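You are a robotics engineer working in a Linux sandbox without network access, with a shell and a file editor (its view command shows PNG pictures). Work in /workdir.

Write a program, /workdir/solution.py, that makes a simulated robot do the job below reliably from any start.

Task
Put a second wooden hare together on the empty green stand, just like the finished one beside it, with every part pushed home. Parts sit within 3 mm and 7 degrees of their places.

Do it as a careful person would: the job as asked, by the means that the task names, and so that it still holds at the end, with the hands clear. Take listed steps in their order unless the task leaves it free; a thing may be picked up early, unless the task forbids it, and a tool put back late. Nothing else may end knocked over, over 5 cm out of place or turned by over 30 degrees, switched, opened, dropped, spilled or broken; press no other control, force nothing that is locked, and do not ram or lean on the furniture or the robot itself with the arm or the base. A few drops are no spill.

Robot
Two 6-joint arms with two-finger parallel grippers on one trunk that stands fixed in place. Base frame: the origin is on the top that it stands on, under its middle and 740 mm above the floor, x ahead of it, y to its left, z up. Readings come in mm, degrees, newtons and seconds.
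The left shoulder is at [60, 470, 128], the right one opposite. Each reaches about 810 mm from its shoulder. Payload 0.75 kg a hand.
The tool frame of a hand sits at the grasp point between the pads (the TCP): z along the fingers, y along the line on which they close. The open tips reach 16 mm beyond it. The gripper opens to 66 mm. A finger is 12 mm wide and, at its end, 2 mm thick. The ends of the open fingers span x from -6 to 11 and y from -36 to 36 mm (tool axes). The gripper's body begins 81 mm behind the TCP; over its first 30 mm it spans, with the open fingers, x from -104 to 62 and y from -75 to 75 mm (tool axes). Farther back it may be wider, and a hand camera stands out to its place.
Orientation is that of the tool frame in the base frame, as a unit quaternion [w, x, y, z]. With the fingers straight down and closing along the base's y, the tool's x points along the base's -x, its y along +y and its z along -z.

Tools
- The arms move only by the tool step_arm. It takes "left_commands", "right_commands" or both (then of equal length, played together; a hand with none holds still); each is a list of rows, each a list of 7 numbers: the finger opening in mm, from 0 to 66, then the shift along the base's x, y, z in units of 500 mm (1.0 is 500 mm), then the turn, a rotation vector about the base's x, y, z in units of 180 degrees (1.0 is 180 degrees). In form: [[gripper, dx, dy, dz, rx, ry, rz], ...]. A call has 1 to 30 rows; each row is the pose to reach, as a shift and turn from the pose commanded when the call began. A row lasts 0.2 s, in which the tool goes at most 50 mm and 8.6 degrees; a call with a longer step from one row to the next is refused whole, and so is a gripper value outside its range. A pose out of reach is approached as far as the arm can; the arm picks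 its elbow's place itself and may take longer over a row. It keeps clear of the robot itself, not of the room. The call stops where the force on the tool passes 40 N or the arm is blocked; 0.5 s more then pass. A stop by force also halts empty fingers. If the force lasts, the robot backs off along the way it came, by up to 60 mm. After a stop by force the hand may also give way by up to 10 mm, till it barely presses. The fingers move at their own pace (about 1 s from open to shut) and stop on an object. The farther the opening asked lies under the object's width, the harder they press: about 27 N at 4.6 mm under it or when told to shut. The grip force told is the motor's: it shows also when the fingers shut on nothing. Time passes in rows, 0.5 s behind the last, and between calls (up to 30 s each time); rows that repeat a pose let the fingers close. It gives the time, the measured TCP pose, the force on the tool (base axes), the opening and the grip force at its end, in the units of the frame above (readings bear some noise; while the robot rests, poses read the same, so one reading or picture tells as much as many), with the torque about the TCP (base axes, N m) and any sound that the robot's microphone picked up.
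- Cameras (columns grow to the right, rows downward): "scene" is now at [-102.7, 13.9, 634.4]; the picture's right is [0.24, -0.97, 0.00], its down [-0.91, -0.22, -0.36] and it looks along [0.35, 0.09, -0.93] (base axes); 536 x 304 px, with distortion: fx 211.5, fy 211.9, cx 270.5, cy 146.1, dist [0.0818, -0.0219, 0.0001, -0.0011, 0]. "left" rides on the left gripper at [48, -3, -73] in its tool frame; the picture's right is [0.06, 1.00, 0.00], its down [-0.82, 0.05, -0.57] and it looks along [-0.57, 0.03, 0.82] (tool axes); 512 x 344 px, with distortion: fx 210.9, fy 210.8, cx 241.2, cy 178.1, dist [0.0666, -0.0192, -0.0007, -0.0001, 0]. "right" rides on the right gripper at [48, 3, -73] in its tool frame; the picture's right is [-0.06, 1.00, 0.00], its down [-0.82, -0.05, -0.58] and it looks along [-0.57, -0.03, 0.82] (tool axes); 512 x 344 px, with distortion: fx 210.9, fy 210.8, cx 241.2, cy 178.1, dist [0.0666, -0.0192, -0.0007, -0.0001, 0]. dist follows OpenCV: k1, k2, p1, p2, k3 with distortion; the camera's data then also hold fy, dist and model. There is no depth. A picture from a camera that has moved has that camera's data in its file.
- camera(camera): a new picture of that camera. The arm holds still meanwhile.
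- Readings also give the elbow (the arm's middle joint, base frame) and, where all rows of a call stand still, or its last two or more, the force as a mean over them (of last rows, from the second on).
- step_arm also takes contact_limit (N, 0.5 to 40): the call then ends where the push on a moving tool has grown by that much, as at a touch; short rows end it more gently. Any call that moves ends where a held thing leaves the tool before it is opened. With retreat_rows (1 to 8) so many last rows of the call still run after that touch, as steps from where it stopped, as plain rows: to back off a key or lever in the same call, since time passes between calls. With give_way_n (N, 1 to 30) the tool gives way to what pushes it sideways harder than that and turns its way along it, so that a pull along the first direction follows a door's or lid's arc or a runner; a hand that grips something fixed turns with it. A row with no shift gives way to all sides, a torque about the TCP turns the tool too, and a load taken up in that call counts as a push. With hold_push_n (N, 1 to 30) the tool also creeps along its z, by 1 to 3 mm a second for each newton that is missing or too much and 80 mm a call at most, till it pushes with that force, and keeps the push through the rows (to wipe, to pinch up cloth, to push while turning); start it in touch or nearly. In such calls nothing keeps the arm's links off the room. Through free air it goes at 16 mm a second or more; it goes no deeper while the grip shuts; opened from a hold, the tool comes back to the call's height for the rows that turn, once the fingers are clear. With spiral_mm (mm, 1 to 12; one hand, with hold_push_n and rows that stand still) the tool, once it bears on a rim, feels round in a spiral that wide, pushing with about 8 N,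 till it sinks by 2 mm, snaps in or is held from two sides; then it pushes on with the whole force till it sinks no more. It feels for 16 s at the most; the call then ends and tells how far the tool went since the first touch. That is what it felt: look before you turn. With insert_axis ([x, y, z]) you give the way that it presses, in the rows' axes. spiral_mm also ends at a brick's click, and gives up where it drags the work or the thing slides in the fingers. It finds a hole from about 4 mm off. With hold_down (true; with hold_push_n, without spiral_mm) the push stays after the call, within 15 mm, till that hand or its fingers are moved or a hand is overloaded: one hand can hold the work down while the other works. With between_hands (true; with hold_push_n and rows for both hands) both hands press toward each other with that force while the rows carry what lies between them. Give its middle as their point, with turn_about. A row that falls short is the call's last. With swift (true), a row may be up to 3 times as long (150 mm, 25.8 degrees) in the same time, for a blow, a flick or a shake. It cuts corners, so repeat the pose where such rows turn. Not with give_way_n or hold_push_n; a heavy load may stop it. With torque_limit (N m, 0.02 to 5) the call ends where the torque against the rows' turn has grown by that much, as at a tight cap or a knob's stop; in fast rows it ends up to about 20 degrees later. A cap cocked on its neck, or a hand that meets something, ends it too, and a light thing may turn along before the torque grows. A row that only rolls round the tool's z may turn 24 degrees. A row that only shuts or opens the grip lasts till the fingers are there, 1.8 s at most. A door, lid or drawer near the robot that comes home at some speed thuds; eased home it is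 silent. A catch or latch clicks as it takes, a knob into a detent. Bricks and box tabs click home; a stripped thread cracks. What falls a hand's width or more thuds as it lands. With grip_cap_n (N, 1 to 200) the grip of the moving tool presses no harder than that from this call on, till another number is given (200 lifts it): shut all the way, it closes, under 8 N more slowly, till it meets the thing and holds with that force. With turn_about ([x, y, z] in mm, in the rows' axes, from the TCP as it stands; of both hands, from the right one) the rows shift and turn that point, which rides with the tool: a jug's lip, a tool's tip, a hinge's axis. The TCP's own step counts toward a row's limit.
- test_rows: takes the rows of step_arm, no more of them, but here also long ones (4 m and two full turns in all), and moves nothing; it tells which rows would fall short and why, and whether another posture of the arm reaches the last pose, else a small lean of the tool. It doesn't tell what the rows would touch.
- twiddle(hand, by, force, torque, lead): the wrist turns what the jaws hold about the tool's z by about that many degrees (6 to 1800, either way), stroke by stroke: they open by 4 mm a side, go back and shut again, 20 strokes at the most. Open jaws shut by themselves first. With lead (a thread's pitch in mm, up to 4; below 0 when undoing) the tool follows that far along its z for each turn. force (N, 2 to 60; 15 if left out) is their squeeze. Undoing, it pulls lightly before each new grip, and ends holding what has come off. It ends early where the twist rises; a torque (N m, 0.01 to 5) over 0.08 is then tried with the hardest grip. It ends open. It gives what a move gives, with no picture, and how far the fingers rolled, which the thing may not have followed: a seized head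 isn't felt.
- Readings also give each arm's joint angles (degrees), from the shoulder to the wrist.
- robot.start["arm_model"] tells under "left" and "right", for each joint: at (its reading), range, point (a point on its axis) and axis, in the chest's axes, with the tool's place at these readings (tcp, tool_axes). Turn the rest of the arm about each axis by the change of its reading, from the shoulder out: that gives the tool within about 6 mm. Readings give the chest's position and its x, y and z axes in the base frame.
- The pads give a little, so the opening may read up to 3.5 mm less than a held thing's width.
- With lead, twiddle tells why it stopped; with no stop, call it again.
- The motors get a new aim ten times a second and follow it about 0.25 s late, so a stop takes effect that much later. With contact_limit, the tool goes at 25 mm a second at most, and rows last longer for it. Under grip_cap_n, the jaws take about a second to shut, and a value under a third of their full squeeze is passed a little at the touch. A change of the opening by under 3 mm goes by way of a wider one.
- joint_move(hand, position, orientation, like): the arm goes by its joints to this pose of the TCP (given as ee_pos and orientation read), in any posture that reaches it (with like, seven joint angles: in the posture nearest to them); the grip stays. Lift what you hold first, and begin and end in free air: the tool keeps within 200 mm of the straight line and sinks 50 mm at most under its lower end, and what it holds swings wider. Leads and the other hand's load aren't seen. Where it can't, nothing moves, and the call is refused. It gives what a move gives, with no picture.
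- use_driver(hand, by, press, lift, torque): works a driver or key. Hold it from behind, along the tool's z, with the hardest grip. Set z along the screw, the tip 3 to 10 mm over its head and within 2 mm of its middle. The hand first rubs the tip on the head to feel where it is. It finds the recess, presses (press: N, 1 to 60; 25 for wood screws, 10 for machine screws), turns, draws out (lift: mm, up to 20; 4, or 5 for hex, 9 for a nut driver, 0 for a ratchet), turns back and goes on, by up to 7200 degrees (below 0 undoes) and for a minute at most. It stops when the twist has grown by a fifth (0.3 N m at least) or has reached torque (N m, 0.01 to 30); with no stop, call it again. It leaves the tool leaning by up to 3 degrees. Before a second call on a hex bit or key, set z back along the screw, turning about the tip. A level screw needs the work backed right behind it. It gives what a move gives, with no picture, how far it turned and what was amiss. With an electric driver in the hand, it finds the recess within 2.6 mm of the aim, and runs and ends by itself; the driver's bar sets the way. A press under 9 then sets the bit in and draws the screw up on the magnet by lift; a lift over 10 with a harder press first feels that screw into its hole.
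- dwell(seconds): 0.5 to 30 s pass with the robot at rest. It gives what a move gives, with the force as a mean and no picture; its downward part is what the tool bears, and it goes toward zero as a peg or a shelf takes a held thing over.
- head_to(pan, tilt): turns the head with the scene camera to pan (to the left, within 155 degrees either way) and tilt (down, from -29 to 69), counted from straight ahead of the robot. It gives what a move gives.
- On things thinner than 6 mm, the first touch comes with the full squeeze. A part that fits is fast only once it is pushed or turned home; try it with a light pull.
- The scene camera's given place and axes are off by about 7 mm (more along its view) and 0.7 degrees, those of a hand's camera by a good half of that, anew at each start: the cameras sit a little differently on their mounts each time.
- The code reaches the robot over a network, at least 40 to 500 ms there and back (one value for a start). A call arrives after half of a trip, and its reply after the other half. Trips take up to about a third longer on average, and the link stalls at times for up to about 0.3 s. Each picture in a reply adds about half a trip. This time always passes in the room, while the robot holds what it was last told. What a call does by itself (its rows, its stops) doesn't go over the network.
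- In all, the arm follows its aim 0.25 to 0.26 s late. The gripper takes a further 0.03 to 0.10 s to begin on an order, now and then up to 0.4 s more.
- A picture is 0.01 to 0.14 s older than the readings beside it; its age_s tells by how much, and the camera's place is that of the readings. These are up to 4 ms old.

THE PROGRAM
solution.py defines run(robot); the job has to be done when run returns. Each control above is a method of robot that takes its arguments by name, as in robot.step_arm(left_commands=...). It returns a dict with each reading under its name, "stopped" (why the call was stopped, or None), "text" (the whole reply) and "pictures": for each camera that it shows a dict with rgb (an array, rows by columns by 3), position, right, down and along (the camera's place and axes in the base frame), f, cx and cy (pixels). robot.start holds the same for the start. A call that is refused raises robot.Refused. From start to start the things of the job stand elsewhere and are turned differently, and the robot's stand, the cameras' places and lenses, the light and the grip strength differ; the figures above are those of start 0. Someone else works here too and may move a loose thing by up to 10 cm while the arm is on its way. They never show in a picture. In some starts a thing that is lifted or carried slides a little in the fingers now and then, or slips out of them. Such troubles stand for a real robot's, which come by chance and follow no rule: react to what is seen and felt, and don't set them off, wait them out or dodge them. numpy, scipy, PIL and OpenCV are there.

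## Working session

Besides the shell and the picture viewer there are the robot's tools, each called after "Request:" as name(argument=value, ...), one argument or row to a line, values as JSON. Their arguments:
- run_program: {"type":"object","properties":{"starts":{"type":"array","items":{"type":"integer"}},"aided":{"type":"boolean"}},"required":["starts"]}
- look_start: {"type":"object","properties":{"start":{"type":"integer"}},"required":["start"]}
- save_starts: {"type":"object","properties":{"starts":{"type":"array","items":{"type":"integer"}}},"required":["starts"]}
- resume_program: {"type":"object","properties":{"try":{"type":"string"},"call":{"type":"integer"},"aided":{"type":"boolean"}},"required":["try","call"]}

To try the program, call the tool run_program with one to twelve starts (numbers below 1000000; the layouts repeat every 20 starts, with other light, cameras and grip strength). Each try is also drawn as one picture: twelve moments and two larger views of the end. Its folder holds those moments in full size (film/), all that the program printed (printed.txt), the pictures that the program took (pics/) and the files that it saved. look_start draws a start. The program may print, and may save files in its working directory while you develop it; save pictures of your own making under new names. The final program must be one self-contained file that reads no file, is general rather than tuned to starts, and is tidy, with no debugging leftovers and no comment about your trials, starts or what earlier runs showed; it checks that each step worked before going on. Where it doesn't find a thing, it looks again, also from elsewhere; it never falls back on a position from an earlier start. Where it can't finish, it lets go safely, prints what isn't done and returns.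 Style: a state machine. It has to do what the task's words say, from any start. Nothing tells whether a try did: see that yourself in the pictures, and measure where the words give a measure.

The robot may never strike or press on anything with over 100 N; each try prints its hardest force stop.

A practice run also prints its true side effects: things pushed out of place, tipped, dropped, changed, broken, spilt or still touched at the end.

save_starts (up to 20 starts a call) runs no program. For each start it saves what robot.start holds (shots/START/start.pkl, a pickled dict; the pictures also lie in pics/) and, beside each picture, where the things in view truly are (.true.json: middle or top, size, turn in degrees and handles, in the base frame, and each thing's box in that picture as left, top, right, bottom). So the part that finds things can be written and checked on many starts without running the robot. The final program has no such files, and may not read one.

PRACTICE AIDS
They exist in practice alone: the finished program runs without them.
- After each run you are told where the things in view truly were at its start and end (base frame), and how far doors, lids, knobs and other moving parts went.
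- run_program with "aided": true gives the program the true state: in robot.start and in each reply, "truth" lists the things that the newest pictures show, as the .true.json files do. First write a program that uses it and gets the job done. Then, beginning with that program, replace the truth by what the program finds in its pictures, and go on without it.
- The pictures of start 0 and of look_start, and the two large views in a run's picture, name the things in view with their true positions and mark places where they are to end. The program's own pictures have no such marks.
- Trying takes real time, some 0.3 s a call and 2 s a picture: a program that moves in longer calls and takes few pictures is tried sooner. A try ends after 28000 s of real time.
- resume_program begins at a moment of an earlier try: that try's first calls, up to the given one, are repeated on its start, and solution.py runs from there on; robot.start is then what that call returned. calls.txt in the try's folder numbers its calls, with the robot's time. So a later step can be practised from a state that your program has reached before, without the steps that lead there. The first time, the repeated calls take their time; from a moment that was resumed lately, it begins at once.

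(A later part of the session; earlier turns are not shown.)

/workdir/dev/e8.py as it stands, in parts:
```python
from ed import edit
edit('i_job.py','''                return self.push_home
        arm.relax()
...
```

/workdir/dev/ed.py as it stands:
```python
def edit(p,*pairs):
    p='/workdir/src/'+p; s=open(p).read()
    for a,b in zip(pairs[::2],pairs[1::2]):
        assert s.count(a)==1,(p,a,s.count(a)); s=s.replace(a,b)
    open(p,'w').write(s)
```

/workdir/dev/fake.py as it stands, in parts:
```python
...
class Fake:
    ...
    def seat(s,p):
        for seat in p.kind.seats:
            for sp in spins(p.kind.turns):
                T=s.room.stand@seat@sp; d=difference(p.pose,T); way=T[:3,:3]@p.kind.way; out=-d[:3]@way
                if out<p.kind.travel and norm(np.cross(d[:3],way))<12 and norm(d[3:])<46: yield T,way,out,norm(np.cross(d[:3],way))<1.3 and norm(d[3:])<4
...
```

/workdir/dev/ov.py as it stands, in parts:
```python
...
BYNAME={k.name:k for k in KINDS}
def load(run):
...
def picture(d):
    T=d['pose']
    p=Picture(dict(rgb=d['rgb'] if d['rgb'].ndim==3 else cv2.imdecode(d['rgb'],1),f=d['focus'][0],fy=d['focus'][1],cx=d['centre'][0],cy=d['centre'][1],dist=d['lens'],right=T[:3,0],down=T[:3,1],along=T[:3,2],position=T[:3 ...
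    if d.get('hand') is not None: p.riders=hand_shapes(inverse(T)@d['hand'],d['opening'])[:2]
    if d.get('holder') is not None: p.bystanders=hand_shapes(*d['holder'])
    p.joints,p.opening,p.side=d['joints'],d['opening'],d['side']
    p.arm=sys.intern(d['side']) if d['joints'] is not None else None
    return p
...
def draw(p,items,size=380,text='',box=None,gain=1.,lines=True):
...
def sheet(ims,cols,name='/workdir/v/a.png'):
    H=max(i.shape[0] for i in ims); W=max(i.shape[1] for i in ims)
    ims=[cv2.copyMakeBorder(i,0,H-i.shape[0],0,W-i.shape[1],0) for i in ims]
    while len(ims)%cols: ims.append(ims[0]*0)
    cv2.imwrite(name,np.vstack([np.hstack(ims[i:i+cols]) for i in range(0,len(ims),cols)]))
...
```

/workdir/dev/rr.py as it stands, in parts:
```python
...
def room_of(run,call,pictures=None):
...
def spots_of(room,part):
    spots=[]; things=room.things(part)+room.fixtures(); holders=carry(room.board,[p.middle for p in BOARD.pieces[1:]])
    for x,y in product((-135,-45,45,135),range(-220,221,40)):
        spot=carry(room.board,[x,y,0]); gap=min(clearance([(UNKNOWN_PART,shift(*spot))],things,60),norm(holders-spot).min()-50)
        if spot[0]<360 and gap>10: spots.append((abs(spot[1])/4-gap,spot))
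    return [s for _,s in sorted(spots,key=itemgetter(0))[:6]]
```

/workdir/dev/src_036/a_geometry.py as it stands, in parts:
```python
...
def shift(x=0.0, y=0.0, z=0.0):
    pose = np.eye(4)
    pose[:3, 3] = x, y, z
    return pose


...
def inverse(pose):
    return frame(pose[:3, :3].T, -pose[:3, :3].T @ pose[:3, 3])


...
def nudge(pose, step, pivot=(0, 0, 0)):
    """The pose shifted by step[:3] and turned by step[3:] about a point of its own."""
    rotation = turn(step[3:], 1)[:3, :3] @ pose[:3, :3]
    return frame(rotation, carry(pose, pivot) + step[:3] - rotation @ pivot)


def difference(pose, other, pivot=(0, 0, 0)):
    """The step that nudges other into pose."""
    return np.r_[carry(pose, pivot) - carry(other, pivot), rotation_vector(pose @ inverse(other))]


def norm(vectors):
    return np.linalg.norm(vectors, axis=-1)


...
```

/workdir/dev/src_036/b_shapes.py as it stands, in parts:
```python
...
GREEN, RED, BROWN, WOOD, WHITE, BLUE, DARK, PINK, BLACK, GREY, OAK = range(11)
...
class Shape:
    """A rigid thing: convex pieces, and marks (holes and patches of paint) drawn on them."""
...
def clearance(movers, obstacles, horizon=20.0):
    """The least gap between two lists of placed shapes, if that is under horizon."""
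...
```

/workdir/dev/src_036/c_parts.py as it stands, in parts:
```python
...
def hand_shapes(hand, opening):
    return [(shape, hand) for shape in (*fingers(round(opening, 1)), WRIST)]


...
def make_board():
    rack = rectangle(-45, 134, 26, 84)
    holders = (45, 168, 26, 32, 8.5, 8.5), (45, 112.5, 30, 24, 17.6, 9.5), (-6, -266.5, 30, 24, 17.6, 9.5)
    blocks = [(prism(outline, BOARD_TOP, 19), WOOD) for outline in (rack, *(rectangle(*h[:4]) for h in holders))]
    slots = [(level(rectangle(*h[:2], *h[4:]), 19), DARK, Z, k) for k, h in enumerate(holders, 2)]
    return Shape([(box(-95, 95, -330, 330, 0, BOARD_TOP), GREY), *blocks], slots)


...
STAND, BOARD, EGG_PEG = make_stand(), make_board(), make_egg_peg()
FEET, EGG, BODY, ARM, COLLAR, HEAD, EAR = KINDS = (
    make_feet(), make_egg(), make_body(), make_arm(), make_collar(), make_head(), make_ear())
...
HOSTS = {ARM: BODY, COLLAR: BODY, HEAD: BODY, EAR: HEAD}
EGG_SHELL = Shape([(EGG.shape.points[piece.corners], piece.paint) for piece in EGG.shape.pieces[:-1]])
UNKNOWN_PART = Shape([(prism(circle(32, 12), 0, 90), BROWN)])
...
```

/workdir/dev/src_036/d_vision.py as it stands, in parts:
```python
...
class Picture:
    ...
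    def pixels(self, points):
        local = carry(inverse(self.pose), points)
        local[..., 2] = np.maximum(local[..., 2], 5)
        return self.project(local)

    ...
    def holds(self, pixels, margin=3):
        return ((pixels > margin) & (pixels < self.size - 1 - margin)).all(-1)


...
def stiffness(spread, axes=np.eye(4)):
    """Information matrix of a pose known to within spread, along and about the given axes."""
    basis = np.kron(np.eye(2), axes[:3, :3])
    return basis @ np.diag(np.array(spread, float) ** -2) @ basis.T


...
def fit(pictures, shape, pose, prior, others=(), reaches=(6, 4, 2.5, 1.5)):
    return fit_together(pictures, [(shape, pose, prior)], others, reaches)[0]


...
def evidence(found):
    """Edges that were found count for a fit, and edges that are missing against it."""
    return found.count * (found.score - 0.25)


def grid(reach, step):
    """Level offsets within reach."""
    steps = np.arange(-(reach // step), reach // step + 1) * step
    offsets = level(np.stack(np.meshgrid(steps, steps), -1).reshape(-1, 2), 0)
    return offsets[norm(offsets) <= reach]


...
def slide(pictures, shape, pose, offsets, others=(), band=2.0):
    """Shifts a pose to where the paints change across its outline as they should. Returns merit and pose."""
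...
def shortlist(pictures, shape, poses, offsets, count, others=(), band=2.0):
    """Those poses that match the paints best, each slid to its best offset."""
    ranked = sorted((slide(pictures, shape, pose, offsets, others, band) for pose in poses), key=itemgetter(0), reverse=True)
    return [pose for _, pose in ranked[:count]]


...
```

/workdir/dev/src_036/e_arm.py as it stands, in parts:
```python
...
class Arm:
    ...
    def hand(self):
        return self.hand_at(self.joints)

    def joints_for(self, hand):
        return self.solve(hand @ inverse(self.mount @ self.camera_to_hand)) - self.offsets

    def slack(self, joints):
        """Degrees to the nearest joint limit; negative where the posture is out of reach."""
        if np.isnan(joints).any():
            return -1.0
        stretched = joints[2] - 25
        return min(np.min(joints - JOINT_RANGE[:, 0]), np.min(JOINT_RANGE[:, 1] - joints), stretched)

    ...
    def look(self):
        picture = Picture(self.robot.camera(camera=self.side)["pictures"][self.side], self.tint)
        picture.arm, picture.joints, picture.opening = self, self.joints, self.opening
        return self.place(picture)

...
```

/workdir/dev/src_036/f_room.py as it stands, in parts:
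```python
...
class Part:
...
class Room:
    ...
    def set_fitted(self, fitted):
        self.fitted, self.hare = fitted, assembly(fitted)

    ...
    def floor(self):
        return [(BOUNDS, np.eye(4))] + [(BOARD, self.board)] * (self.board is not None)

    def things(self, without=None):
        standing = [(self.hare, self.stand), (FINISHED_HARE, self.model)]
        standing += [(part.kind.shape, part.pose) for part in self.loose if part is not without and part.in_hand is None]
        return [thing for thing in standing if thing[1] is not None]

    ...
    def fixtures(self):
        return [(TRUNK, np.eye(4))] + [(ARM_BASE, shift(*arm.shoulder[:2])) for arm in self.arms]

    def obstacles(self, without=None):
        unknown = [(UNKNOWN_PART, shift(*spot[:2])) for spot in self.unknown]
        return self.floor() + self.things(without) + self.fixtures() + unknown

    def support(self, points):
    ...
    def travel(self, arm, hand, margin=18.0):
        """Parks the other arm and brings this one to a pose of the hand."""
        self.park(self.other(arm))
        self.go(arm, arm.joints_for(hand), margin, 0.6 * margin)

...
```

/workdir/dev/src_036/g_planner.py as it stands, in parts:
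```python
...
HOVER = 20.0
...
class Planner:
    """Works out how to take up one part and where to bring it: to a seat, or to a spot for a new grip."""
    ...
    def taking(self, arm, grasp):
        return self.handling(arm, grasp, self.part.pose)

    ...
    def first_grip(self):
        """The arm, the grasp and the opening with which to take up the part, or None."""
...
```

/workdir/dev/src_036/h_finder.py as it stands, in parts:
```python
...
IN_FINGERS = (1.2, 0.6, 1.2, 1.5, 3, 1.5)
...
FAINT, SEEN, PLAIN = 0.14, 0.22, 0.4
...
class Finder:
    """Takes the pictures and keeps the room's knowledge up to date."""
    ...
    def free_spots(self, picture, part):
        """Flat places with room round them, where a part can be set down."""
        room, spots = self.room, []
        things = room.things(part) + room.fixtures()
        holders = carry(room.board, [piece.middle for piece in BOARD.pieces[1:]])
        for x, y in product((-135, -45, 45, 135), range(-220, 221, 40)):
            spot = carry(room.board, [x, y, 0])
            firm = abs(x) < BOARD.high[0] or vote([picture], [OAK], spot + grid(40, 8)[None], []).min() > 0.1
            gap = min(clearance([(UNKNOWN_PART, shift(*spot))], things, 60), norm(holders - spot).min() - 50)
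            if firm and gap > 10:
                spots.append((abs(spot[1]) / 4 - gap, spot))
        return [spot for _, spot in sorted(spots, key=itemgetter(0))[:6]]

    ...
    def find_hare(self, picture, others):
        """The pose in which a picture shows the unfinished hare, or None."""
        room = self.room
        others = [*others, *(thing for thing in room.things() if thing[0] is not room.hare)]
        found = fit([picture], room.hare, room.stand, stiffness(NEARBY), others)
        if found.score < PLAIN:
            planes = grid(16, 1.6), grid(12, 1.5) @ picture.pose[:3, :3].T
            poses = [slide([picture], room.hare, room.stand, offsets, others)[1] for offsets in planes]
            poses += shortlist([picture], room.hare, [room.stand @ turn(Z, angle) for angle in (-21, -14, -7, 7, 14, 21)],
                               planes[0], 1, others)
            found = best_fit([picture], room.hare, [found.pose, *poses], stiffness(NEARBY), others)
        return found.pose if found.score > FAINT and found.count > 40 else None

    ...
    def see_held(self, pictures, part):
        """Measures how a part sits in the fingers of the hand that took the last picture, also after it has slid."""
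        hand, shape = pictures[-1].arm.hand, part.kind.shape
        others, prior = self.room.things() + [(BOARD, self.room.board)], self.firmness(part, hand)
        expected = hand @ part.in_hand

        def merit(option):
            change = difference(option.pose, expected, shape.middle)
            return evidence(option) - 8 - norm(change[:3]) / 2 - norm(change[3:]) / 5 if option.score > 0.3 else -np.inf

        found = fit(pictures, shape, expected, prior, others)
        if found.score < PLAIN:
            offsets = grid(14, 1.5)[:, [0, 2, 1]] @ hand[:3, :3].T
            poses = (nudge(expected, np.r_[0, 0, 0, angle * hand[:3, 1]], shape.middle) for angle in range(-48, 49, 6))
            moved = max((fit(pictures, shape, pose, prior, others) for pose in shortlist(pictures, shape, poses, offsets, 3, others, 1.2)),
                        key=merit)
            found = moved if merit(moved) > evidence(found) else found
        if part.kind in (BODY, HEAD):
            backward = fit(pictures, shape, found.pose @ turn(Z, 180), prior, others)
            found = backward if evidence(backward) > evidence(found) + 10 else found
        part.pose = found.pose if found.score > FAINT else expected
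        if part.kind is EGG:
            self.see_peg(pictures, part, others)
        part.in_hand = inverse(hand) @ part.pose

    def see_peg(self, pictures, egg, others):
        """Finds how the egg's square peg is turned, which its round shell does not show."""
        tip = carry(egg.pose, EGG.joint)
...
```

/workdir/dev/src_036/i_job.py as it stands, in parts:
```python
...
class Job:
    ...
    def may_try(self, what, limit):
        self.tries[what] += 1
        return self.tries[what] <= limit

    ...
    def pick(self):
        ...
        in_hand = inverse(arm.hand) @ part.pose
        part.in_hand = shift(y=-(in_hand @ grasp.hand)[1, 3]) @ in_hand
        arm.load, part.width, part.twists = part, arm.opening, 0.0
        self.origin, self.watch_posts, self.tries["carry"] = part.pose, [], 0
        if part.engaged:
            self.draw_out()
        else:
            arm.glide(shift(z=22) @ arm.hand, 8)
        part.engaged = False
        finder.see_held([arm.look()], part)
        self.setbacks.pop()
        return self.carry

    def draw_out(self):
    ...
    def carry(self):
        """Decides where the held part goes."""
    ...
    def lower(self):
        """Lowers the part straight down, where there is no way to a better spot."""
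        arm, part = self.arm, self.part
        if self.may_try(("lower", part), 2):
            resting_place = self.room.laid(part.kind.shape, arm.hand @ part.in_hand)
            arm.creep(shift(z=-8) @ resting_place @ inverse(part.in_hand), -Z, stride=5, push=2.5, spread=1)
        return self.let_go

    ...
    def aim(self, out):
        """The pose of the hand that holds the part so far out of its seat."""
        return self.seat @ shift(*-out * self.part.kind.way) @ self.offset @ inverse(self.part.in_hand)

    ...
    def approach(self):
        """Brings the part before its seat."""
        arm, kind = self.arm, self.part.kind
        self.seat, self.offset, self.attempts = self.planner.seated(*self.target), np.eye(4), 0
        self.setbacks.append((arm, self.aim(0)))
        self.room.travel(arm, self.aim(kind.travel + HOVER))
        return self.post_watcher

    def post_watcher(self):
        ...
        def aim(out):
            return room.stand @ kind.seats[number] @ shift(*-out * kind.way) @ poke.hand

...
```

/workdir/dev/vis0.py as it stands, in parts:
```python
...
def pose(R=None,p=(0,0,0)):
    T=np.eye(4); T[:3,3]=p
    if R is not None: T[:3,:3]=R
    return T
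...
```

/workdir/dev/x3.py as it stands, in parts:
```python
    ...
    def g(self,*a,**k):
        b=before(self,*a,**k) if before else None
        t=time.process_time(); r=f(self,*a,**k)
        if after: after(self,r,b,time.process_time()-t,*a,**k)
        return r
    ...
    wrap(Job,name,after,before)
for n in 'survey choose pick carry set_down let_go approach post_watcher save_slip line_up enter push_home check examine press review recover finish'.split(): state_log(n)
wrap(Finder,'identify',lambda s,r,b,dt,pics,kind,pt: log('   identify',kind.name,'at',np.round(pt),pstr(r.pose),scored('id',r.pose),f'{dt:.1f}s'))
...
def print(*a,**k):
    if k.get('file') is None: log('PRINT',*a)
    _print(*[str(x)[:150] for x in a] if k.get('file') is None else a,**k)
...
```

```bash
cd /workdir/dev; export OMP_NUM_THREADS=1; python - <<'E'
from ed import edit
edit('h_finder.py',
'''        """Measures how a part sits in the fingers of the hand that took the last picture, also after it has slid."""
''','''        """Measures how a part sits in the hand that took the last picture, also after a slide. Returns whether it is seen."""
''',
'''        if found.score < PLAIN:
            offsets = grid(14, 1.5)[:, [0, 2, 1]] @ hand[:3, :3].T
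            poses = (nudge(expected, np.r_[0, 0, 0, angle * hand[:3, 1]], shape.middle) for angle in range(-48, 49, 6))
            moved = max((fit(pictures, shape, pose, prior, others) for pose in shortlist(pictures, shape, poses, offsets, 3, others, 1.2)),
                        key=merit)
            found = moved if merit(moved) > evidence(found) else found
''','''        tilted = [nudge(expected, np.r_[0, 0, 0, angle * hand[:3, 1]], shape.middle) for angle in range(-48, 49, 6)]
        for enough, offsets in ((PLAIN, grid(14, 1.5)), (SEEN, grid(32, 2))):
            if found.score < enough:
                poses = shortlist(pictures, shape, tilted, offsets[:, [0, 2, 1]] @ hand[:3, :3].T, 3, others, 1.2)
                moved = max((fit(pictures, shape, pose, prior, others) for pose in poses), key=merit)
                found = moved if merit(moved) > evidence(found) else found
''',
'''        part.in_hand = inverse(hand) @ part.pose

''','''        part.in_hand = inverse(hand) @ part.pose
        return found.score > FAINT

''',
'''        holders = carry(room.board, [piece.middle for piece in BOARD.pieces[1:]])
''','''        holders = carry(room.board, [piece.middle for piece in HOLDERS.pieces])
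''')
edit('c_parts.py',
'''EGG_SHELL = Shape(''','''HOLDERS = Shape([(BOARD.points[piece.corners], piece.paint) for piece in BOARD.pieces[1:]])
EGG_SHELL = Shape(''')
edit('f_room.py',
'''        unknown = [(UNKNOWN_PART, shift(*spot[:2])) for spot in self.unknown]
        return self.floor() + self.things(without) + self.fixtures() + unknown
''','''        holders = [(HOLDERS, self.board)] * (self.board is not None)
        unknown = [(UNKNOWN_PART, shift(*spot[:2])) for spot in self.unknown]
        return self.floor() + holders + self.things(without) + self.fixtures() + unknown
''')
edit('i_job.py',
'''        part.engaged = False
        finder.see_held([arm.look()], part)
        self.setbacks.pop()
        return self.carry
''','''        part.engaged, gripped = False, part.in_hand
        if not finder.see_held([arm.look()], part):
            return self.lower
        self.setbacks.pop()
        slid = norm(difference(part.in_hand, gripped, part.kind.shape.middle)[:3]) > 7
        return self.lower if slid and self.may_try(("new grip", part.kind), 1) else self.carry
''',
'''        """Lowers the part straight down, where there is no way to a better spot."""''',
'''        """Lowers the part straight down: after a slide in the fingers, or where there is no way to a better spot."""''',
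'''        """Brings the part before its seat."""''','''        """Brings the part before its seat; from above, high enough to clear it even if it has slid on the way."""''',
'''        self.room.travel(arm, self.aim(kind.travel + HOVER))
        return self.post_watcher
''','''        high = self.aim(kind.travel + 1.8 * HOVER)
        in_reach = kind.way[2] and arm.slack(arm.joints_for(high)) > 10
        self.room.travel(arm, high if in_reach else self.aim(kind.travel + HOVER))
        return self.post_watcher
''')
E
python build.py; cat > ws1.py <<'E'
from rr import *
import time
for run,call,idx,name in (('036_start127',224,[73],'body'),('036_start127',229,[75,74],'body'),('036_start127',235,[77,76],'body'),('036_start127',245,[80],'body')):
    D,room=room_of(run,call)
    f=[f for f in D['fits'] if f['tag']=='held' and f['pics']==idx][0]
    room.loose=[p for p in room.loose if p.kind not in (BODY,FEET,EGG)]
    pics=[picture(D['pics'][i]) for i in idx]
    class A: hand=D['pics'][idx[-1]]['hand']
    pics[-1].arm=A
    part=Part(BYNAME[name],f['pose'],None,in_hand=inverse(A.hand)@f['pose']); b=part.in_hand
    t=time.time(); r=Finder(None,room).see_held(pics,part)
    print(run,call,r,difference(part.in_hand,b,part.kind.shape.middle),fit(pics,part.kind.shape,part.pose,stiffness(IN_FINGERS)).score,time.time()-t)
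D,room=room_of('036_start129',114)
feet=[p for p in room.loose if p.kind is FEET][-1]; room.loose=[p for p in room.loose if p.kind is not FEET or p is feet]; room.set_fitted([])
pl=Planner(room,feet,spots_of(room,feet)); a,g,o=pl.first_grip(); print(a.side,g.cost,g.hand[:3,3],o,pl.taking(a,g),clearance(hand_shapes(feet.pose@g.hand,o),[(HOLDERS,room.board)]))
E
python ws1.py
```

```text
036_start127 224 True [ 5.43  0.17 21.13 -1.9  -0.74  0.76] 0.5587782927339642 3.4203691482543945
036_start127 229 True [ 5.76  0.13 21.16 -1.63  3.23  0.98] 0.4780089915884328 5.555635929107666
036_start127 235 True [ 5.91  0.15 20.87 -1.65  3.66  0.79] 0.3396320651306845 3.93947172164917
036_start127 245 True [ 6.17  0.12 20.55 -1.37  6.7   0.9 ] 0.512369573182009 3.006260395050049
right 2.0 [24.   0.   1.8] 60 (np.float64(1.007124789504741), 60) 3.9857757122856654
```

```bash
cd /workdir/dev; export OMP_NUM_THREADS=1; python - <<'E'
from ov import *
D=load('036_start129'); ims=[]
for i in (42,44,45,48):
    p=picture(D['pics'][i]); f=[f for f in D['fits'] if i in f['pics']][-1]
    ims.append(draw(p,[(FEET.shape,f['pose']),(BOARD,D['board'])],440,str(i)))
sheet(ims,2)
E
```

```text
(no output)
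```

View /workdir/v/a.png

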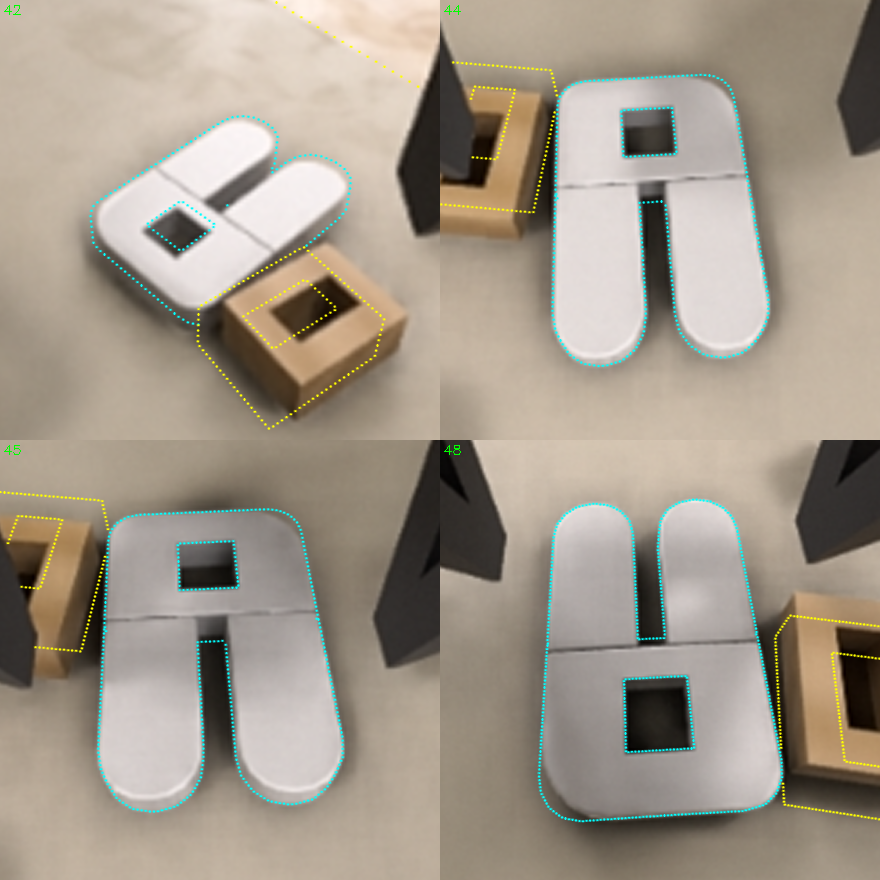

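```bash
cd /workdir/runs; grep -h "  stand \[" 036_start*/log.txt | cut -c1-130; cd ../dev; export OMP_NUM_THREADS=1; python - <<'E'
from ov import *
# where is the far holder, in close pictures that show it, relative to the board estimate?
H=Shape([(BOARD.points[BOARD.pieces[4].corners],WOOD)],[(BOARD.points[BOARD.marks[2].corners],DARK,Z,0)])
for s in range(120,130):
    D=load(f'036_start{s}'); out=[]
    for i,d in enumerate(D['pics'][:60]):
        if d['side']=='scene' or d['joints'] is None: continue
        p=picture(d); c=carry(D['board'],H.middle)
        if norm(c-p.pose[:3,3])<260 and p.holds(p.pixels(c),30):
            q=slide([p],H,D['board'],grid(14,1))[1]; f=fit([p],H,q,stiffness((5,5,.5,.1,.1,.5)))
            if f.score>.4 and f.count>30: out.append(difference(f.pose,D['board'],H.middle)[:2].round(0))
    print(s,*out[:10])
E
```

```text
[95]   stand [188.3  20.3   0. ] h0.0 t0.0 board [193.6  21.5   0. ] h-0.0 t0.0 model [187.9 282.8   0. ] h0.0 t0.0 [array([-0.3 ,
[102]   stand [235.5  68.4   0. ] h-0.2 t0.0 board [240.7  68.7   0. ] h-0.2 t0.0 model [236.2 331.    0. ] h-0.1 t0.0 [array([-0.
[95]   stand [239.9  20.9   0. ] h-0.3 t0.0 board [244.8  21.1   0. ] h-0.4 t0.0 model [241.  282.9   0. ] h-0.3 t0.0 [array([-0.1
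[97]   stand [190.5  21.7   0. ] h0.8 t0.0 board [195.7  21.9   0. ] h0.7 t0.0 model [187.2 284.    0. ] h0.7 t0.0 [array([-1.07, 
[95]   stand [187.9  21.8   0. ] h0.4 t0.0 board [193.2  22.4   0. ] h0.5 t0.0 model [185.8 284.2   0. ] h0.4 t0.0 [array([-0.38, 
[100]   stand [193.5  18.5   0. ] h-0.3 t0.0 board [198.5  18.9   0. ] h-0.2 t0.0 model [194.6 281.5   0. ] h-0.4 t0.0 [array([ 0.
[98]   stand [242.7  23.    0. ] h0.7 t0.0 board [248.   23.5   0. ] h0.8 t0.0 model [239.  285.7   0. ] h0.8 t0.0 [array([-0.83, 
[94]   stand [241.2  19.7   0. ] h-0.1 t0.0 board [246.5  20.    0. ] h-0.2 t0.0 model [241.5 282.3   0. ] h-0.1 t0.0 [array([-0.3
[104]   stand [187.2  21.1   0. ] h-0.3 t0.0 board [192.1  21.3   0. ] h-0.4 t0.0 model [188.7 283.4   0. ] h-0.3 t0.0 [array([ 0.
[97]   stand [235.2  17.7   0. ] h-0.1 t0.0 board [240.4  18.4   0. ] h-0.1 t0.0 model [235.3 280.4   0. ] h-0.0 t0.0 [array([-0.4
120
121
122 [ 6. -0.] [5. 0.] [ 6. -1.] [ 5. -2.] [ 4. -3.] [ 5. -2.]
123 [ 6. -1.]
124
125
126
127 [5. 0.]
128 [ 6. -0.]
129
```

```bash
cd /workdir/dev; export OMP_NUM_THREADS=1; python - <<'E'
from ov import *
R={k:[] for k in (1,2,3,4)}
for s in range(120,130):
    D=load(f'036_start{s}')
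    for i,d in enumerate(D['pics'][:44]):
        if d['side']=='scene' or d['joints'] is None: continue
        p=picture(d)
        for k in R:
            H=Shape([(BOARD.points[BOARD.pieces[k].corners],WOOD)],[(BOARD.points[BOARD.marks[k-2].corners],DARK,Z,0)][:k>1])
            c=carry(D['board'],H.middle)
            if norm(c-p.pose[:3,3])<300 and p.holds(p.pixels(c),30):
                q=slide([p],H,D['board'],grid(14,1))[1]; f=fit([p],H,q,stiffness((5,5,.5,.1,.1,.5)))
                if f.score>.35 and f.count>25: R[k].append(difference(f.pose,D['board'],H.middle)[:2])
for k,v in R.items(): print(k,len(v),np.median(v,0),np.std(v,0))
E
```

```text
1 15 [-0.56 -0.41] [0.32 0.45]
2 17 [-0.5  -0.07] [0.47 0.84]
3 12 [-0.37 -0.19] [0.56 0.46]
4 14 [ 5.69 -0.67] [0.86 0.89]
```

```bash
cd /workdir/dev; export OMP_NUM_THREADS=1; python - <<'E'
from ed import edit
edit('c_parts.py','(-6, -266.5, 30, 24, 17.6, 9.5)','(0, -267, 30, 24, 17.6, 9.5)')
E
sed -i "s/for n in 'survey choose pick carry set_down/for n in 'survey choose pick carry lower set_down/" x3.py; python build.py hooks.py x3.py; python ws1.py | tail -1; rm -rf src_037; cp -r ../src src_037; timeout 400 python fake.py 14 > /tmp/f14.log 2>&1; tail -n 3 /tmp/f14.log;  grep -E "^\[[0-9]+\] (==|PRINT|Trace)" ../runs/fake_start14/log.txt | awk '{printf "%s %s %s; ", $1,$3,$6}' | cut -c1-1500
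```

```text
right 3.0 [34.   0.   1.8] 60 (np.float64(0.07311511087167721), 60) 7.167666613808489
The hare is complete.
layout 14 calls 407 t 791 unseated []
[0] survey ; [95] choose ; [99] pick feet; [111] carry feet; [111] approach feet; [113] post_watcher feet; [117] line_up feet; [120] enter feet; [133] push_home feet; [146] check feet; [148] choose ; [153] pick egg; [165] carry egg; [165] approach egg; [166] post_watcher egg; [170] line_up egg; [173] enter egg; [186] push_home egg; [194] check egg; [196] choose ; [201] pick body; [212] carry body; [212] approach body; [213] post_watcher body; [217] line_up body; [220] enter body; [233] push_home body; [243] check body; [245] choose ; [251] pick arm; [262] carry arm; [262] approach arm; [263] post_watcher arm; [267] line_up arm; [270] enter arm; [287] push_home arm; [297] check arm; [299] choose ; [304] pick arm; [315] carry arm; [315] approach arm; [317] post_watcher arm; [321] line_up arm; [324] enter arm; [339] push_home arm; [351] check arm; [353] choose ; [358] pick collar; [369] carry collar; [369] approach collar; [370] post_watcher collar; [374] line_up collar; [377] enter collar; [390] push_home collar; [402] check collar; [404] choose ; [409] pick head; [421] carry head; [421] approach head; [423] post_watcher head; [427] line_up head; [430] enter head; [443] push_home head; [452] check head; [454] choose ; [459] pick ear; [474] carry ear; [474] approach ear; [475] post_watcher ear; [479] line_up ear; [482] enter ear; [495] push_home ear; [504] check ear; [506] choose ; [511] pick ear; [526] carry ear; [526] approach ear; [527] post_watcher ear; [530] line_up ear; [5
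```

Request:
run_program(
  starts=[130,131,132,133,134,135,136,137,138,139],
  aided=false,
)

```text
start 130: the program ran to its end; ended at 1397 s after 756 calls; force stops 0; side effects: none; picture: runs/037_start130/film.png
truly, at the start (base frame, mm): hare feet middle [85.0, -233.0, 8.0], turned 170.0 degrees; hare body middle [367.0, -241.0, 28.0], turned 91.0 degrees; hare arm middle [67.0, -155.0, 20.0], turned -49.0 degrees; hare arm middle [178.0, -190.0, 26.0], turned -147.0 degrees; bow collar middle [221.0, -297.0, 10.0], turned -123.0 degrees; hare head middle [338.0, -36.0, 17.0], turned 32.0 degrees; hare ear middle [150.0, 128.0, 39.0], turned 90.0 degrees; hare ear middle [150.0, 180.0, 39.0], turned 90.0 degrees; peg egg middle [339.0, 78.0, 22.0], turned 21.0 degrees; hare stand middle [190.0, 20.0, 27.0], turned 90.0 degrees; project board middle [195.0, 20.0, 10.0], turned 90.0 degrees; finished wooden hare middle [190.0, 282.0, 98.0], turned 90.0 degrees
truly, at the end (base frame, mm): hare feet middle [198.0, 23.0, 27.0], turned 90.0 degrees; hare body middle [179.0, 23.0, 73.0], turned 90.0 degrees; hare arm middle [183.0, 2.0, 62.0], turned -90.0 degrees; hare arm middle [183.0, 44.0, 62.0], turned 90.0 degrees; bow collar middle [186.0, 23.0, 99.0], turned 90.0 degrees; hare head middle [183.0, 23.0, 120.0], turned 90.0 degrees; hare ear middle [183.0, 32.0, 157.0], turned 90.0 degrees; hare ear middle [183.0, 13.0, 157.0], turned 90.0 degrees; peg egg middle [213.0, 62.0, 33.0], turned -89.0 degrees; finished wooden hare middle [190.0, 283.0, 98.0], turned 90.0 degrees; egg-shaped soap middle [80.0, -640.0, 9.0], turned 10.0 degrees
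The hare is complete.

start 131: the program ran to its end; ended at 1213 s after 674 calls; force stops 0; side effects: none; picture: runs/037_start131/film.png
truly, at the start (base frame, mm): hare feet middle [165.0, -331.0, 8.0], turned -145.0 degrees; hare body middle [351.0, 175.0, 42.0], turned 172.0 degrees; hare arm middle [260.0, -284.0, 26.0], turned -141.0 degrees; hare arm middle [51.0, 76.0, 20.0], turned 172.0 degrees; bow collar middle [285.0, -179.0, 10.0], turned 114.0 degrees; hare head middle [341.0, 70.0, 17.0], turned -73.0 degrees; hare ear middle [150.0, 128.0, 39.0], turned 90.0 degrees; hare ear middle [150.0, 180.0, 39.0], turned 90.0 degrees; peg egg middle [254.0, 108.0, 28.0], turned -10.0 degrees; hare stand middle [190.0, 20.0, 27.0], turned 90.0 degrees; project board middle [195.0, 20.0, 10.0], turned 90.0 degrees; finished wooden hare middle [190.0, 282.0, 98.0], turned 90.0 degrees
truly, at the end (base frame, mm): hare feet middle [195.0, 24.0, 27.0], turned 90.0 degrees; hare body middle [176.0, 24.0, 73.0], turned 90.0 degrees; hare arm middle [180.0, 2.0, 62.0], turned -90.0 degrees; hare arm middle [180.0, 45.0, 62.0], turned 90.0 degrees; bow collar middle [183.0, 24.0, 99.0], turned 90.0 degrees; hare head middle [180.0, 24.0, 120.0], turned 90.0 degrees; hare ear middle [180.0, 33.0, 157.0], turned 89.0 degrees; hare ear middle [180.0, 14.0, 157.0], turned 90.0 degrees; peg egg middle [210.0, 63.0, 33.0], turned 0.0 degrees; finished wooden hare middle [190.0, 282.0, 98.0], turned 90.0 degrees; egg-shaped soap middle [80.0, -640.0, 9.0], turned 10.0 degrees
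The hare is complete.

start 132: the program ran to its end; ended at 1281 s after 666 calls; force stops 0; side effects: none; picture: runs/037_start132/film.png
truly, at the start (base frame, mm): hare feet middle [347.0, -73.0, 5.0], turned 158.0 degrees; hare body middle [33.0, -202.0, 28.0], turned -82.0 degrees; hare arm middle [189.0, -245.0, 26.0], turned 66.0 degrees; hare arm middle [268.0, 153.0, 26.0], turned -130.0 degrees; bow collar middle [256.0, -154.0, 10.0], turned -133.0 degrees; hare head middle [123.0, -76.0, 23.0], turned 12.0 degrees; hare ear middle [150.0, 178.0, 39.0], turned 90.0 degrees; hare ear middle [150.0, 230.0, 39.0], turned 90.0 degrees; peg egg middle [275.0, 10.0, 28.0], turned 43.0 degrees; hare stand middle [190.0, 70.0, 27.0], turned 90.0 degrees; project board middle [195.0, 70.0, 10.0], turned 90.0 degrees; finished wooden hare middle [190.0, 332.0, 98.0], turned 90.0 degrees
truly, at the end (base frame, mm): hare feet middle [195.0, 68.0, 27.0], turned 91.0 degrees; hare body middle [175.0, 67.0, 73.0], turned 91.0 degrees; hare arm middle [180.0, 46.0, 62.0], turned -89.0 degrees; hare arm middle [179.0, 88.0, 62.0], turned 91.0 degrees; bow collar middle [182.0, 67.0, 99.0], turned 92.0 degrees; hare head middle [179.0, 67.0, 120.0], turned 92.0 degrees; hare ear middle [179.0, 58.0, 157.0], turned 93.0 degrees; hare ear middle [179.0, 77.0, 157.0], turned 92.0 degrees; peg egg middle [209.0, 107.0, 33.0], turned -180.0 degrees; finished wooden hare middle [190.0, 332.0, 98.0], turned 90.0 degrees; egg-shaped soap middle [80.0, -590.0, 9.0], turned 10.0 degrees
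The hare is complete.

start 133: the program ran to its end; ended at 1163 s after 622 calls; force stops 0; side effects: none; picture: runs/037_start133/film.png
truly, at the start (base frame, mm): hare feet middle [356.0, 1.0, 8.0], turned -157.0 degrees; hare body middle [322.0, -271.0, 48.0], turned 161.0 degrees; hare arm middle [210.0, -254.0, 26.0], turned -77.0 degrees; hare arm middle [390.0, -110.0, 20.0], turned 119.0 degrees; bow collar middle [348.0, 109.0, 8.0], turned 99.0 degrees; hare head middle [167.0, -115.0, 23.0], turned -85.0 degrees; hare ear middle [200.0, 128.0, 39.0], turned 90.0 degrees; hare ear middle [200.0, 180.0, 39.0], turned 90.0 degrees; peg egg middle [339.0, 199.0, 28.0], turned 163.0 degrees; finished wooden hare middle [240.0, 282.0, 98.0], turned 90.0 degrees; hare stand middle [240.0, 20.0, 27.0], turned 90.0 degrees; project board middle [245.0, 20.0, 10.0], turned 90.0 degrees
truly, at the end (base frame, mm): hare feet middle [246.0, 20.0, 27.0], turned 91.0 degrees; hare body middle [227.0, 20.0, 73.0], turned 91.0 degrees; hare arm middle [231.0, -2.0, 62.0], turned -89.0 degrees; hare arm middle [230.0, 41.0, 62.0], turned 91.0 degrees; bow collar middle [233.0, 20.0, 99.0], turned 91.0 degrees; hare head middle [230.0, 20.0, 120.0], turned 91.0 degrees; hare ear middle [230.0, 10.0, 157.0], turned 91.0 degrees; hare ear middle [230.0, 29.0, 157.0], turned 91.0 degrees; peg egg middle [259.0, 60.0, 33.0], turned -89.0 degrees; finished wooden hare middle [240.0, 283.0, 98.0], turned 90.0 degrees; egg-shaped soap middle [130.0, -640.0, 9.0], turned 10.0 degrees
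The hare is complete.

start 134: the program ran to its end; ended at 1468 s after 698 calls; force stops 0; side effects: none; picture: runs/037_start134/film.png
truly, at the start (base frame, mm): hare feet middle [228.0, -166.0, 11.0], turned -109.0 degrees; hare body middle [154.0, -331.0, 48.0], turned -26.0 degrees; hare arm middle [61.0, -157.0, 20.0], turned -143.0 degrees; hare arm middle [333.0, -137.0, 20.0], turned -96.0 degrees; bow collar middle [245.0, -265.0, 10.0], turned 177.0 degrees; hare head middle [175.0, -240.0, 23.0], turned -77.0 degrees; hare ear middle [150.0, 78.0, 39.0], turned 90.0 degrees; hare ear middle [150.0, 130.0, 39.0], turned 90.0 degrees; peg egg middle [211.0, 92.0, 28.0], turned -6.0 degrees; hare stand middle [190.0, -30.0, 27.0], turned 90.0 degrees; finished wooden hare middle [190.0, 232.0, 98.0], turned 90.0 degrees; project board middle [195.0, -30.0, 10.0], turned 90.0 degrees
truly, at the end (base frame, mm): hare feet middle [195.0, -29.0, 27.0], turned 91.0 degrees; hare body middle [176.0, -30.0, 73.0], turned 90.0 degrees; hare arm middle [180.0, -9.0, 62.0], turned 90.0 degrees; hare arm middle [180.0, -51.0, 62.0], turned -90.0 degrees; bow collar middle [183.0, -30.0, 99.0], turned 91.0 degrees; hare head middle [180.0, -30.0, 120.0], turned 91.0 degrees; hare ear middle [180.0, -39.0, 157.0], turned 92.0 degrees; hare ear middle [180.0, -20.0, 157.0], turned 91.0 degrees; peg egg middle [210.0, 10.0, 33.0], turned 90.0 degrees; finished wooden hare middle [190.0, 232.0, 98.0], turned 90.0 degrees
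Setback: the body slipped in the fingers
Setback: the body slipped in the fingers
The hare is complete.

start 135: the program ran to its end; ended at 1819 s after 823 calls; force stops 0; side effects: none; picture: runs/037_start135/film.png
truly, at the start (base frame, mm): hare feet middle [382.0, 285.0, 5.0], turned 122.0 degrees; hare body middle [301.0, -221.0, 48.0], turned -151.0 degrees; hare arm middle [329.0, -155.0, 26.0], turned -39.0 degrees; hare arm middle [164.0, 312.0, 26.0], turned 114.0 degrees; bow collar middle [191.0, -253.0, 10.0], turned 1.0 degrees; hare head middle [268.0, -62.0, 23.0], turned -168.0 degrees; hare ear middle [200.0, 178.0, 39.0], turned 90.0 degrees; hare ear middle [200.0, 230.0, 39.0], turned 90.0 degrees; peg egg middle [83.0, 128.0, 22.0], turned 95.0 degrees; finished wooden hare middle [240.0, 332.0, 98.0], turned 90.0 degrees; hare stand middle [240.0, 70.0, 27.0], turned 90.0 degrees; project board middle [245.0, 70.0, 10.0], turned 90.0 degrees
truly, at the end (base frame, mm): hare feet middle [245.0, 63.0, 27.0], turned 90.0 degrees; hare body middle [226.0, 63.0, 73.0], turned 91.0 degrees; hare arm middle [229.0, 83.0, 62.0], turned 91.0 degrees; hare arm middle [230.0, 42.0, 62.0], turned -89.0 degrees; bow collar middle [233.0, 63.0, 99.0], turned 91.0 degrees; hare head middle [230.0, 63.0, 120.0], turned 91.0 degrees; hare ear middle [230.0, 53.0, 157.0], turned 91.0 degrees; hare ear middle [230.0, 72.0, 157.0], turned 93.0 degrees; peg egg middle [259.0, 102.0, 33.0], turned 1.0 degrees; finished wooden hare middle [240.0, 333.0, 98.0], turned 90.0 degrees; egg-shaped soap middle [130.0, -590.0, 9.0], turned 10.0 degrees
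The hare is complete.

start 136: the program ran to its end; ended at 1323 s after 726 calls; force stops 0; side effects: none; picture: runs/037_start136/film.png
truly, at the start (base frame, mm): hare feet middle [194.0, -268.0, 9.0], turned -78.0 degrees; hare body middle [211.0, -362.0, 22.0], turned 126.0 degrees; hare arm middle [418.0, 31.0, 20.0], turned -178.0 degrees; hare arm middle [366.0, 280.0, 11.0], turned 60.0 degrees; bow collar middle [399.0, 145.0, 4.0], turned 21.0 degrees; hare head middle [230.0, -68.0, 23.0], turned 172.0 degrees; hare ear middle [200.0, 178.0, 39.0], turned 90.0 degrees; hare ear middle [200.0, 230.0, 39.0], turned 90.0 degrees; peg egg middle [152.0, 48.0, 28.0], turned -43.0 degrees; finished wooden hare middle [240.0, 332.0, 98.0], turned 90.0 degrees; hare stand middle [240.0, 70.0, 27.0], turned 90.0 degrees; project board middle [245.0, 70.0, 10.0], turned 90.0 degrees
truly, at the end (base frame, mm): hare feet middle [246.0, 63.0, 27.0], turned 90.0 degrees; hare body middle [227.0, 63.0, 73.0], turned 92.0 degrees; hare arm middle [230.0, 84.0, 62.0], turned 92.0 degrees; hare arm middle [232.0, 43.0, 62.0], turned -88.0 degrees; bow collar middle [234.0, 63.0, 99.0], turned 92.0 degrees; hare head middle [231.0, 63.0, 120.0], turned 92.0 degrees; hare ear middle [231.0, 73.0, 157.0], turned 93.0 degrees; hare ear middle [232.0, 54.0, 157.0], turned 92.0 degrees; peg egg middle [260.0, 103.0, 33.0], turned -178.0 degrees; finished wooden hare middle [240.0, 332.0, 98.0], turned 90.0 degrees; egg-shaped soap middle [130.0, -590.0, 9.0], turned 10.0 degrees
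The hare is complete.

start 137: the program ran to its end; ended at 1332 s after 741 calls; force stops 0; side effects: none; picture: runs/037_start137/film.png
truly, at the start (base frame, mm): hare feet middle [255.0, -271.0, 9.0], turned 162.0 degrees; hare body middle [257.0, -155.0, 48.0], turned -104.0 degrees; hare arm middle [330.0, -11.0, 20.0], turned -108.0 degrees; hare arm middle [341.0, 248.0, 20.0], turned 88.0 degrees; bow collar middle [286.0, 140.0, 10.0], turned 71.0 degrees; hare head middle [121.0, -233.0, 23.0], turned 41.0 degrees; hare ear middle [150.0, 178.0, 39.0], turned 90.0 degrees; hare ear middle [150.0, 230.0, 39.0], turned 90.0 degrees; peg egg middle [366.0, 38.0, 22.0], turned -44.0 degrees; hare stand middle [190.0, 70.0, 27.0], turned 90.0 degrees; project board middle [195.0, 70.0, 10.0], turned 90.0 degrees; finished wooden hare middle [190.0, 332.0, 98.0], turned 90.0 degrees
truly, at the end (base frame, mm): hare feet middle [197.0, 70.0, 27.0], turned 89.0 degrees; hare body middle [177.0, 70.0, 73.0], turned 90.0 degrees; hare arm middle [182.0, 49.0, 62.0], turned -90.0 degrees; hare arm middle [181.0, 90.0, 62.0], turned 90.0 degrees; bow collar middle [184.0, 70.0, 99.0], turned 90.0 degrees; hare head middle [181.0, 70.0, 120.0], turned 90.0 degrees; hare ear middle [181.0, 60.0, 157.0], turned 91.0 degrees; hare ear middle [181.0, 80.0, 157.0], turned 91.0 degrees; peg egg middle [211.0, 109.0, 33.0], turned -1.0 degrees; finished wooden hare middle [190.0, 333.0, 98.0], turned 90.0 degrees; egg-shaped soap middle [80.0, -590.0, 9.0], turned 10.0 degrees
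The hare is complete.

start 138: the program ran to its end; ended at 1365 s after 751 calls; force stops 0; side effects: none; picture: runs/037_start138/film.png
truly, at the start (base frame, mm): hare feet middle [102.0, -155.0, 5.0], turned 133.0 degrees; hare body middle [332.0, 263.0, 48.0], turned 1.0 degrees; hare arm middle [323.0, -202.0, 26.0], turned 61.0 degrees; hare arm middle [367.0, 161.0, 11.0], turned 29.0 degrees; bow collar middle [344.0, -142.0, 9.0], turned -119.0 degrees; hare head middle [369.0, -34.0, 17.0], turned 85.0 degrees; hare ear middle [200.0, 178.0, 39.0], turned 90.0 degrees; hare ear middle [200.0, 230.0, 39.0], turned 90.0 degrees; peg egg middle [422.0, 170.0, 13.0], turned 74.0 degrees; hare stand middle [240.0, 70.0, 27.0], turned 90.0 degrees; project board middle [245.0, 70.0, 10.0], turned 90.0 degrees; finished wooden hare middle [240.0, 332.0, 98.0], turned 90.0 degrees
truly, at the end (base frame, mm): hare feet middle [247.0, 59.0, 27.0], turned 92.0 degrees; hare body middle [228.0, 58.0, 73.0], turned 92.0 degrees; hare arm middle [231.0, 79.0, 62.0], turned 92.0 degrees; hare arm middle [232.0, 38.0, 62.0], turned -88.0 degrees; bow collar middle [234.0, 58.0, 99.0], turned 92.0 degrees; hare head middle [232.0, 58.0, 120.0], turned 92.0 degrees; hare ear middle [232.0, 49.0, 157.0], turned 91.0 degrees; hare ear middle [231.0, 68.0, 157.0], turned 94.0 degrees; peg egg middle [260.0, 98.0, 33.0], turned -87.0 degrees; finished wooden hare middle [240.0, 332.0, 98.0], turned 90.0 degrees; egg-shaped soap middle [130.0, -590.0, 9.0], turned 10.0 degrees
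The hare is complete.

start 139: the program ran to its end; ended at 1416 s after 725 calls; force stops 0; side effects: none; picture: runs/037_start139/film.png
truly, at the start (base frame, mm): hare feet middle [313.0, -44.0, 8.0], turned 64.0 degrees; hare body middle [268.0, -280.0, 42.0], turned 1.0 degrees; hare arm middle [97.0, -214.0, 26.0], turned -11.0 degrees; hare arm middle [265.0, 279.0, 26.0], turned -39.0 degrees; bow collar middle [109.0, 157.0, 10.0], turned 164.0 degrees; hare head middle [241.0, -186.0, 23.0], turned 43.0 degrees; hare ear middle [150.0, 178.0, 39.0], turned 90.0 degrees; hare ear middle [150.0, 230.0, 39.0], turned 90.0 degrees; peg egg middle [277.0, 222.0, 28.0], turned 90.0 degrees; hare stand middle [190.0, 70.0, 27.0], turned 90.0 degrees; project board middle [195.0, 70.0, 10.0], turned 90.0 degrees; finished wooden hare middle [190.0, 332.0, 98.0], turned 90.0 degrees
truly, at the end (base frame, mm): hare feet middle [197.0, 74.0, 27.0], turned 90.0 degrees; hare body middle [177.0, 74.0, 73.0], turned 90.0 degrees; hare arm middle [182.0, 94.0, 62.0], turned 90.0 degrees; hare arm middle [181.0, 53.0, 62.0], turned -90.0 degrees; bow collar middle [184.0, 74.0, 99.0], turned 88.0 degrees; hare head middle [181.0, 74.0, 120.0], turned 90.0 degrees; hare ear middle [181.0, 84.0, 157.0], turned 89.0 degrees; hare ear middle [181.0, 65.0, 157.0], turned 90.0 degrees; peg egg middle [212.0, 113.0, 33.0], turned -180.0 degrees; finished wooden hare middle [190.0, 332.0, 98.0], turned 90.0 degrees; egg-shaped soap middle [80.0, -590.0, 9.0], turned 10.0 degrees
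The hare is complete.
```

```bash
cd /workdir/dev; export OMP_NUM_THREADS=1; python sm.py 037 2>&1 | grep -vE "^ \[[0-9]+\] [a-z]+ A [0-9.]+\([0-9.]+\) J\S+$" | cut -c1-210; grep -h "== lower" ../runs/037*/log.txt; ls ../runs/037_start134 ; grep -nE -B12 -A12 "PRINT Setback" ../runs/037_start134/log.txt | cut -c1-170
```

```text
--- 037_start130
 [234] body set_down let_go
 [376] arm set_down let_go
 [403] arm A 11.8(1.5)x 9.4(0.5) J0.13/0.53
 [476] collar A <ente 0,-5,0> 15.8(0.3) J-0.02/0.54
 [664] ear A 5.3(0.2) J0.10/0.71 review review !The hare is complete.
--- 037_start131
 [106] feet set_down let_go
 [304] arm set_down let_go
 [608] ear A 6.2(0.1) J0.01/0.68 review !The hare is complete.
--- 037_start132
 [216] body set_down let_go
 [582] ear A 5.2(0.7) J0.03/0.66 review review !The hare is complete.
--- 037_start133
 [549] ear A 6.2(0.5) J0.09/0.75 review !The hare is complete.
--- 037_start134
 [227] body A !the body slipped in the fingers recover recover
 [250] body !the body slipped in the fingers recover recover
 [607] ear A 7.5(0.3) J-0.03/0.77 review review !The hare is complete.
--- 037_start135
 [115] feet gone
 [136] feet let_go
 [372] arm set_down let_go
 [469] arm set_down let_go
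 [714] ear A 5.6(0.5) J0.07/0.80 review review !The hare is complete.
--- 037_start136
 [228] body set_down let_go
 [312] arm set_down let_go
 [620] ear A 5.1(0.6) <chec -1,2,3> J0.11/0.71 review review !The hare is complete.
--- 037_start137
 [322] arm A 11.4(1.4)x 6.6(0.2) J0.50/0.73
 [510] ear A 10.5(2.2)x 4.6(0.1) J-0.05/0.69
 [595] ear A 8.5(0.3)x 4.8(0.3) J0.02/0.64 review review review !The hare is complete.
--- 037_start138
 [162] egg set_down let_go
 [310] arm set_down let_go
 [390] arm set_down let_go
 [420] arm A 8.4(0.3) <push 0,-5,0> <push -0,-5,0> J3.43/0.48
 [648] ear A 6.0(0.6) J0.03/0.76 review review !The hare is complete.
--- 037_start139
 [108] feet gone
 [333] arm set_down let_go
 [591] ear A 10.3(2.0)x 4.4(0.8) J-0.55/0.77 review review !The hare is complete.
[148] == lower t=512 cpu=227 feet
calls.txt
dump.pkl
film
film.png
log.txt
pics
printed.txt
solution.py
133-[227]   stock pic 73 lost [] missing []
134-[227]   -> body [ 151.6 -334.4    6.3] h-116.9 t0.4 right w 44 open 62 cost 1.0 0.0 z [-0.12 -0.23 -0.97]
135-[227] == pick t=596 cpu=246 body
136-[229]    loose True [ 0.14 -1.    0.41  0.14 -0.51  0.13] 0.63/196 pic[74]
137-[231]    loose True [-0.04 -0.01  0.02 -0.05  0.01 -0.  ] 0.58/230 pic[75]
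138-[236]    creep left -0.7 strain [0. 0. 0.] calls 5 F [ 0.3 -0.6  2.4]
139-[237]    grip 0.0 -> 43.5
140-[239]    held [ 0.4   0.12 -0.09  0.17  0.26 -0.24] 0.56/257 0.50/287 pic[76] w43.5 0.2s
141-[239] == carry t=618 cpu=248 body
142-[239]   -> (0, 0) False
143-[239] == approach t=618 cpu=248 body
144-[240]    STOPPED stopped in row 8 (right hand): the held thing left the tool; the commanded pose is now the measured one
145:[240] PRINT Setback: the body slipped in the fingers
146-[240] == recover t=622 cpu=249 body
147-[240] == save_slip t=622 cpu=249 body
148-[241]    grip 0.0 -> 0.0
149-[241] == recover t=623 cpu=249 body
150-[242] == choose t=625 cpu=249 
151-[245]   stock pic 77 lost [] missing ['body']
152-[250]    identify body at [  32. -308.   12.] [  42.3 -356.3   23.1] h27.8 t90.2 0.56/358 pic[78, 79] 6.1s
153-[250]   inspect True
154-[250]   -> body [  42.3 -356.3   23.1] h27.8 t90.2 right w 54 open 61 cost 10.2 43.4 z [ 0.02 -0.79 -0.61]
155-[250] == pick t=644 cpu=282 body
156-[253]    loose True [-1.28  1.18 -0.27  0.28  0.19 -0.19] 0.53/208 pic[80]
157-[255]    loose True [ 0.   -0.29 -0.23 -0.01  0.04 -0.02] 0.52/237 pic[81]
158-[261]    creep left 2.3 strain [ 0.06 -3.87 -3.01] calls 6 F [-0.7  9.1  9.5]
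159-[263]    grip 0.0 -> 52.8
160:[264] PRINT Setback: the body slipped in the fingers
161-[264] == recover t=697 cpu=284 body
162-[264] == save_slip t=697 cpu=284 body
163-[265]    STOPPED stopped in row 1 (right hand): the held thing left the tool; the commanded pose is now the measured one
164-[265]    grip 0.0 -> 0.0
165-[265] == recover t=698 cpu=284 body
166-[266] == choose t=700 cpu=284 
167-[269]   stock pic 82 lost [] missing ['body']
168-[274]    identify body at [   0. -324.   12.] [  20.9 -362.    23.4] h21.5 t90.0 0.55/400 pic[83, 84] 6.3s
169-[274]   inspect True
170-[274]   -> body [  20.9 -362.    23.4] h21.5 t90.0 right w 54 open 66.0 cost 12.0 25.4 z [-0.03 -0.55 -0.84]
171-[274] == pick t=721 cpu=362 body
172-[277]    loose True [-0.89  0.51 -0.21 -0.04  0.24 -0.13] 0.54/254 pic[85]
```

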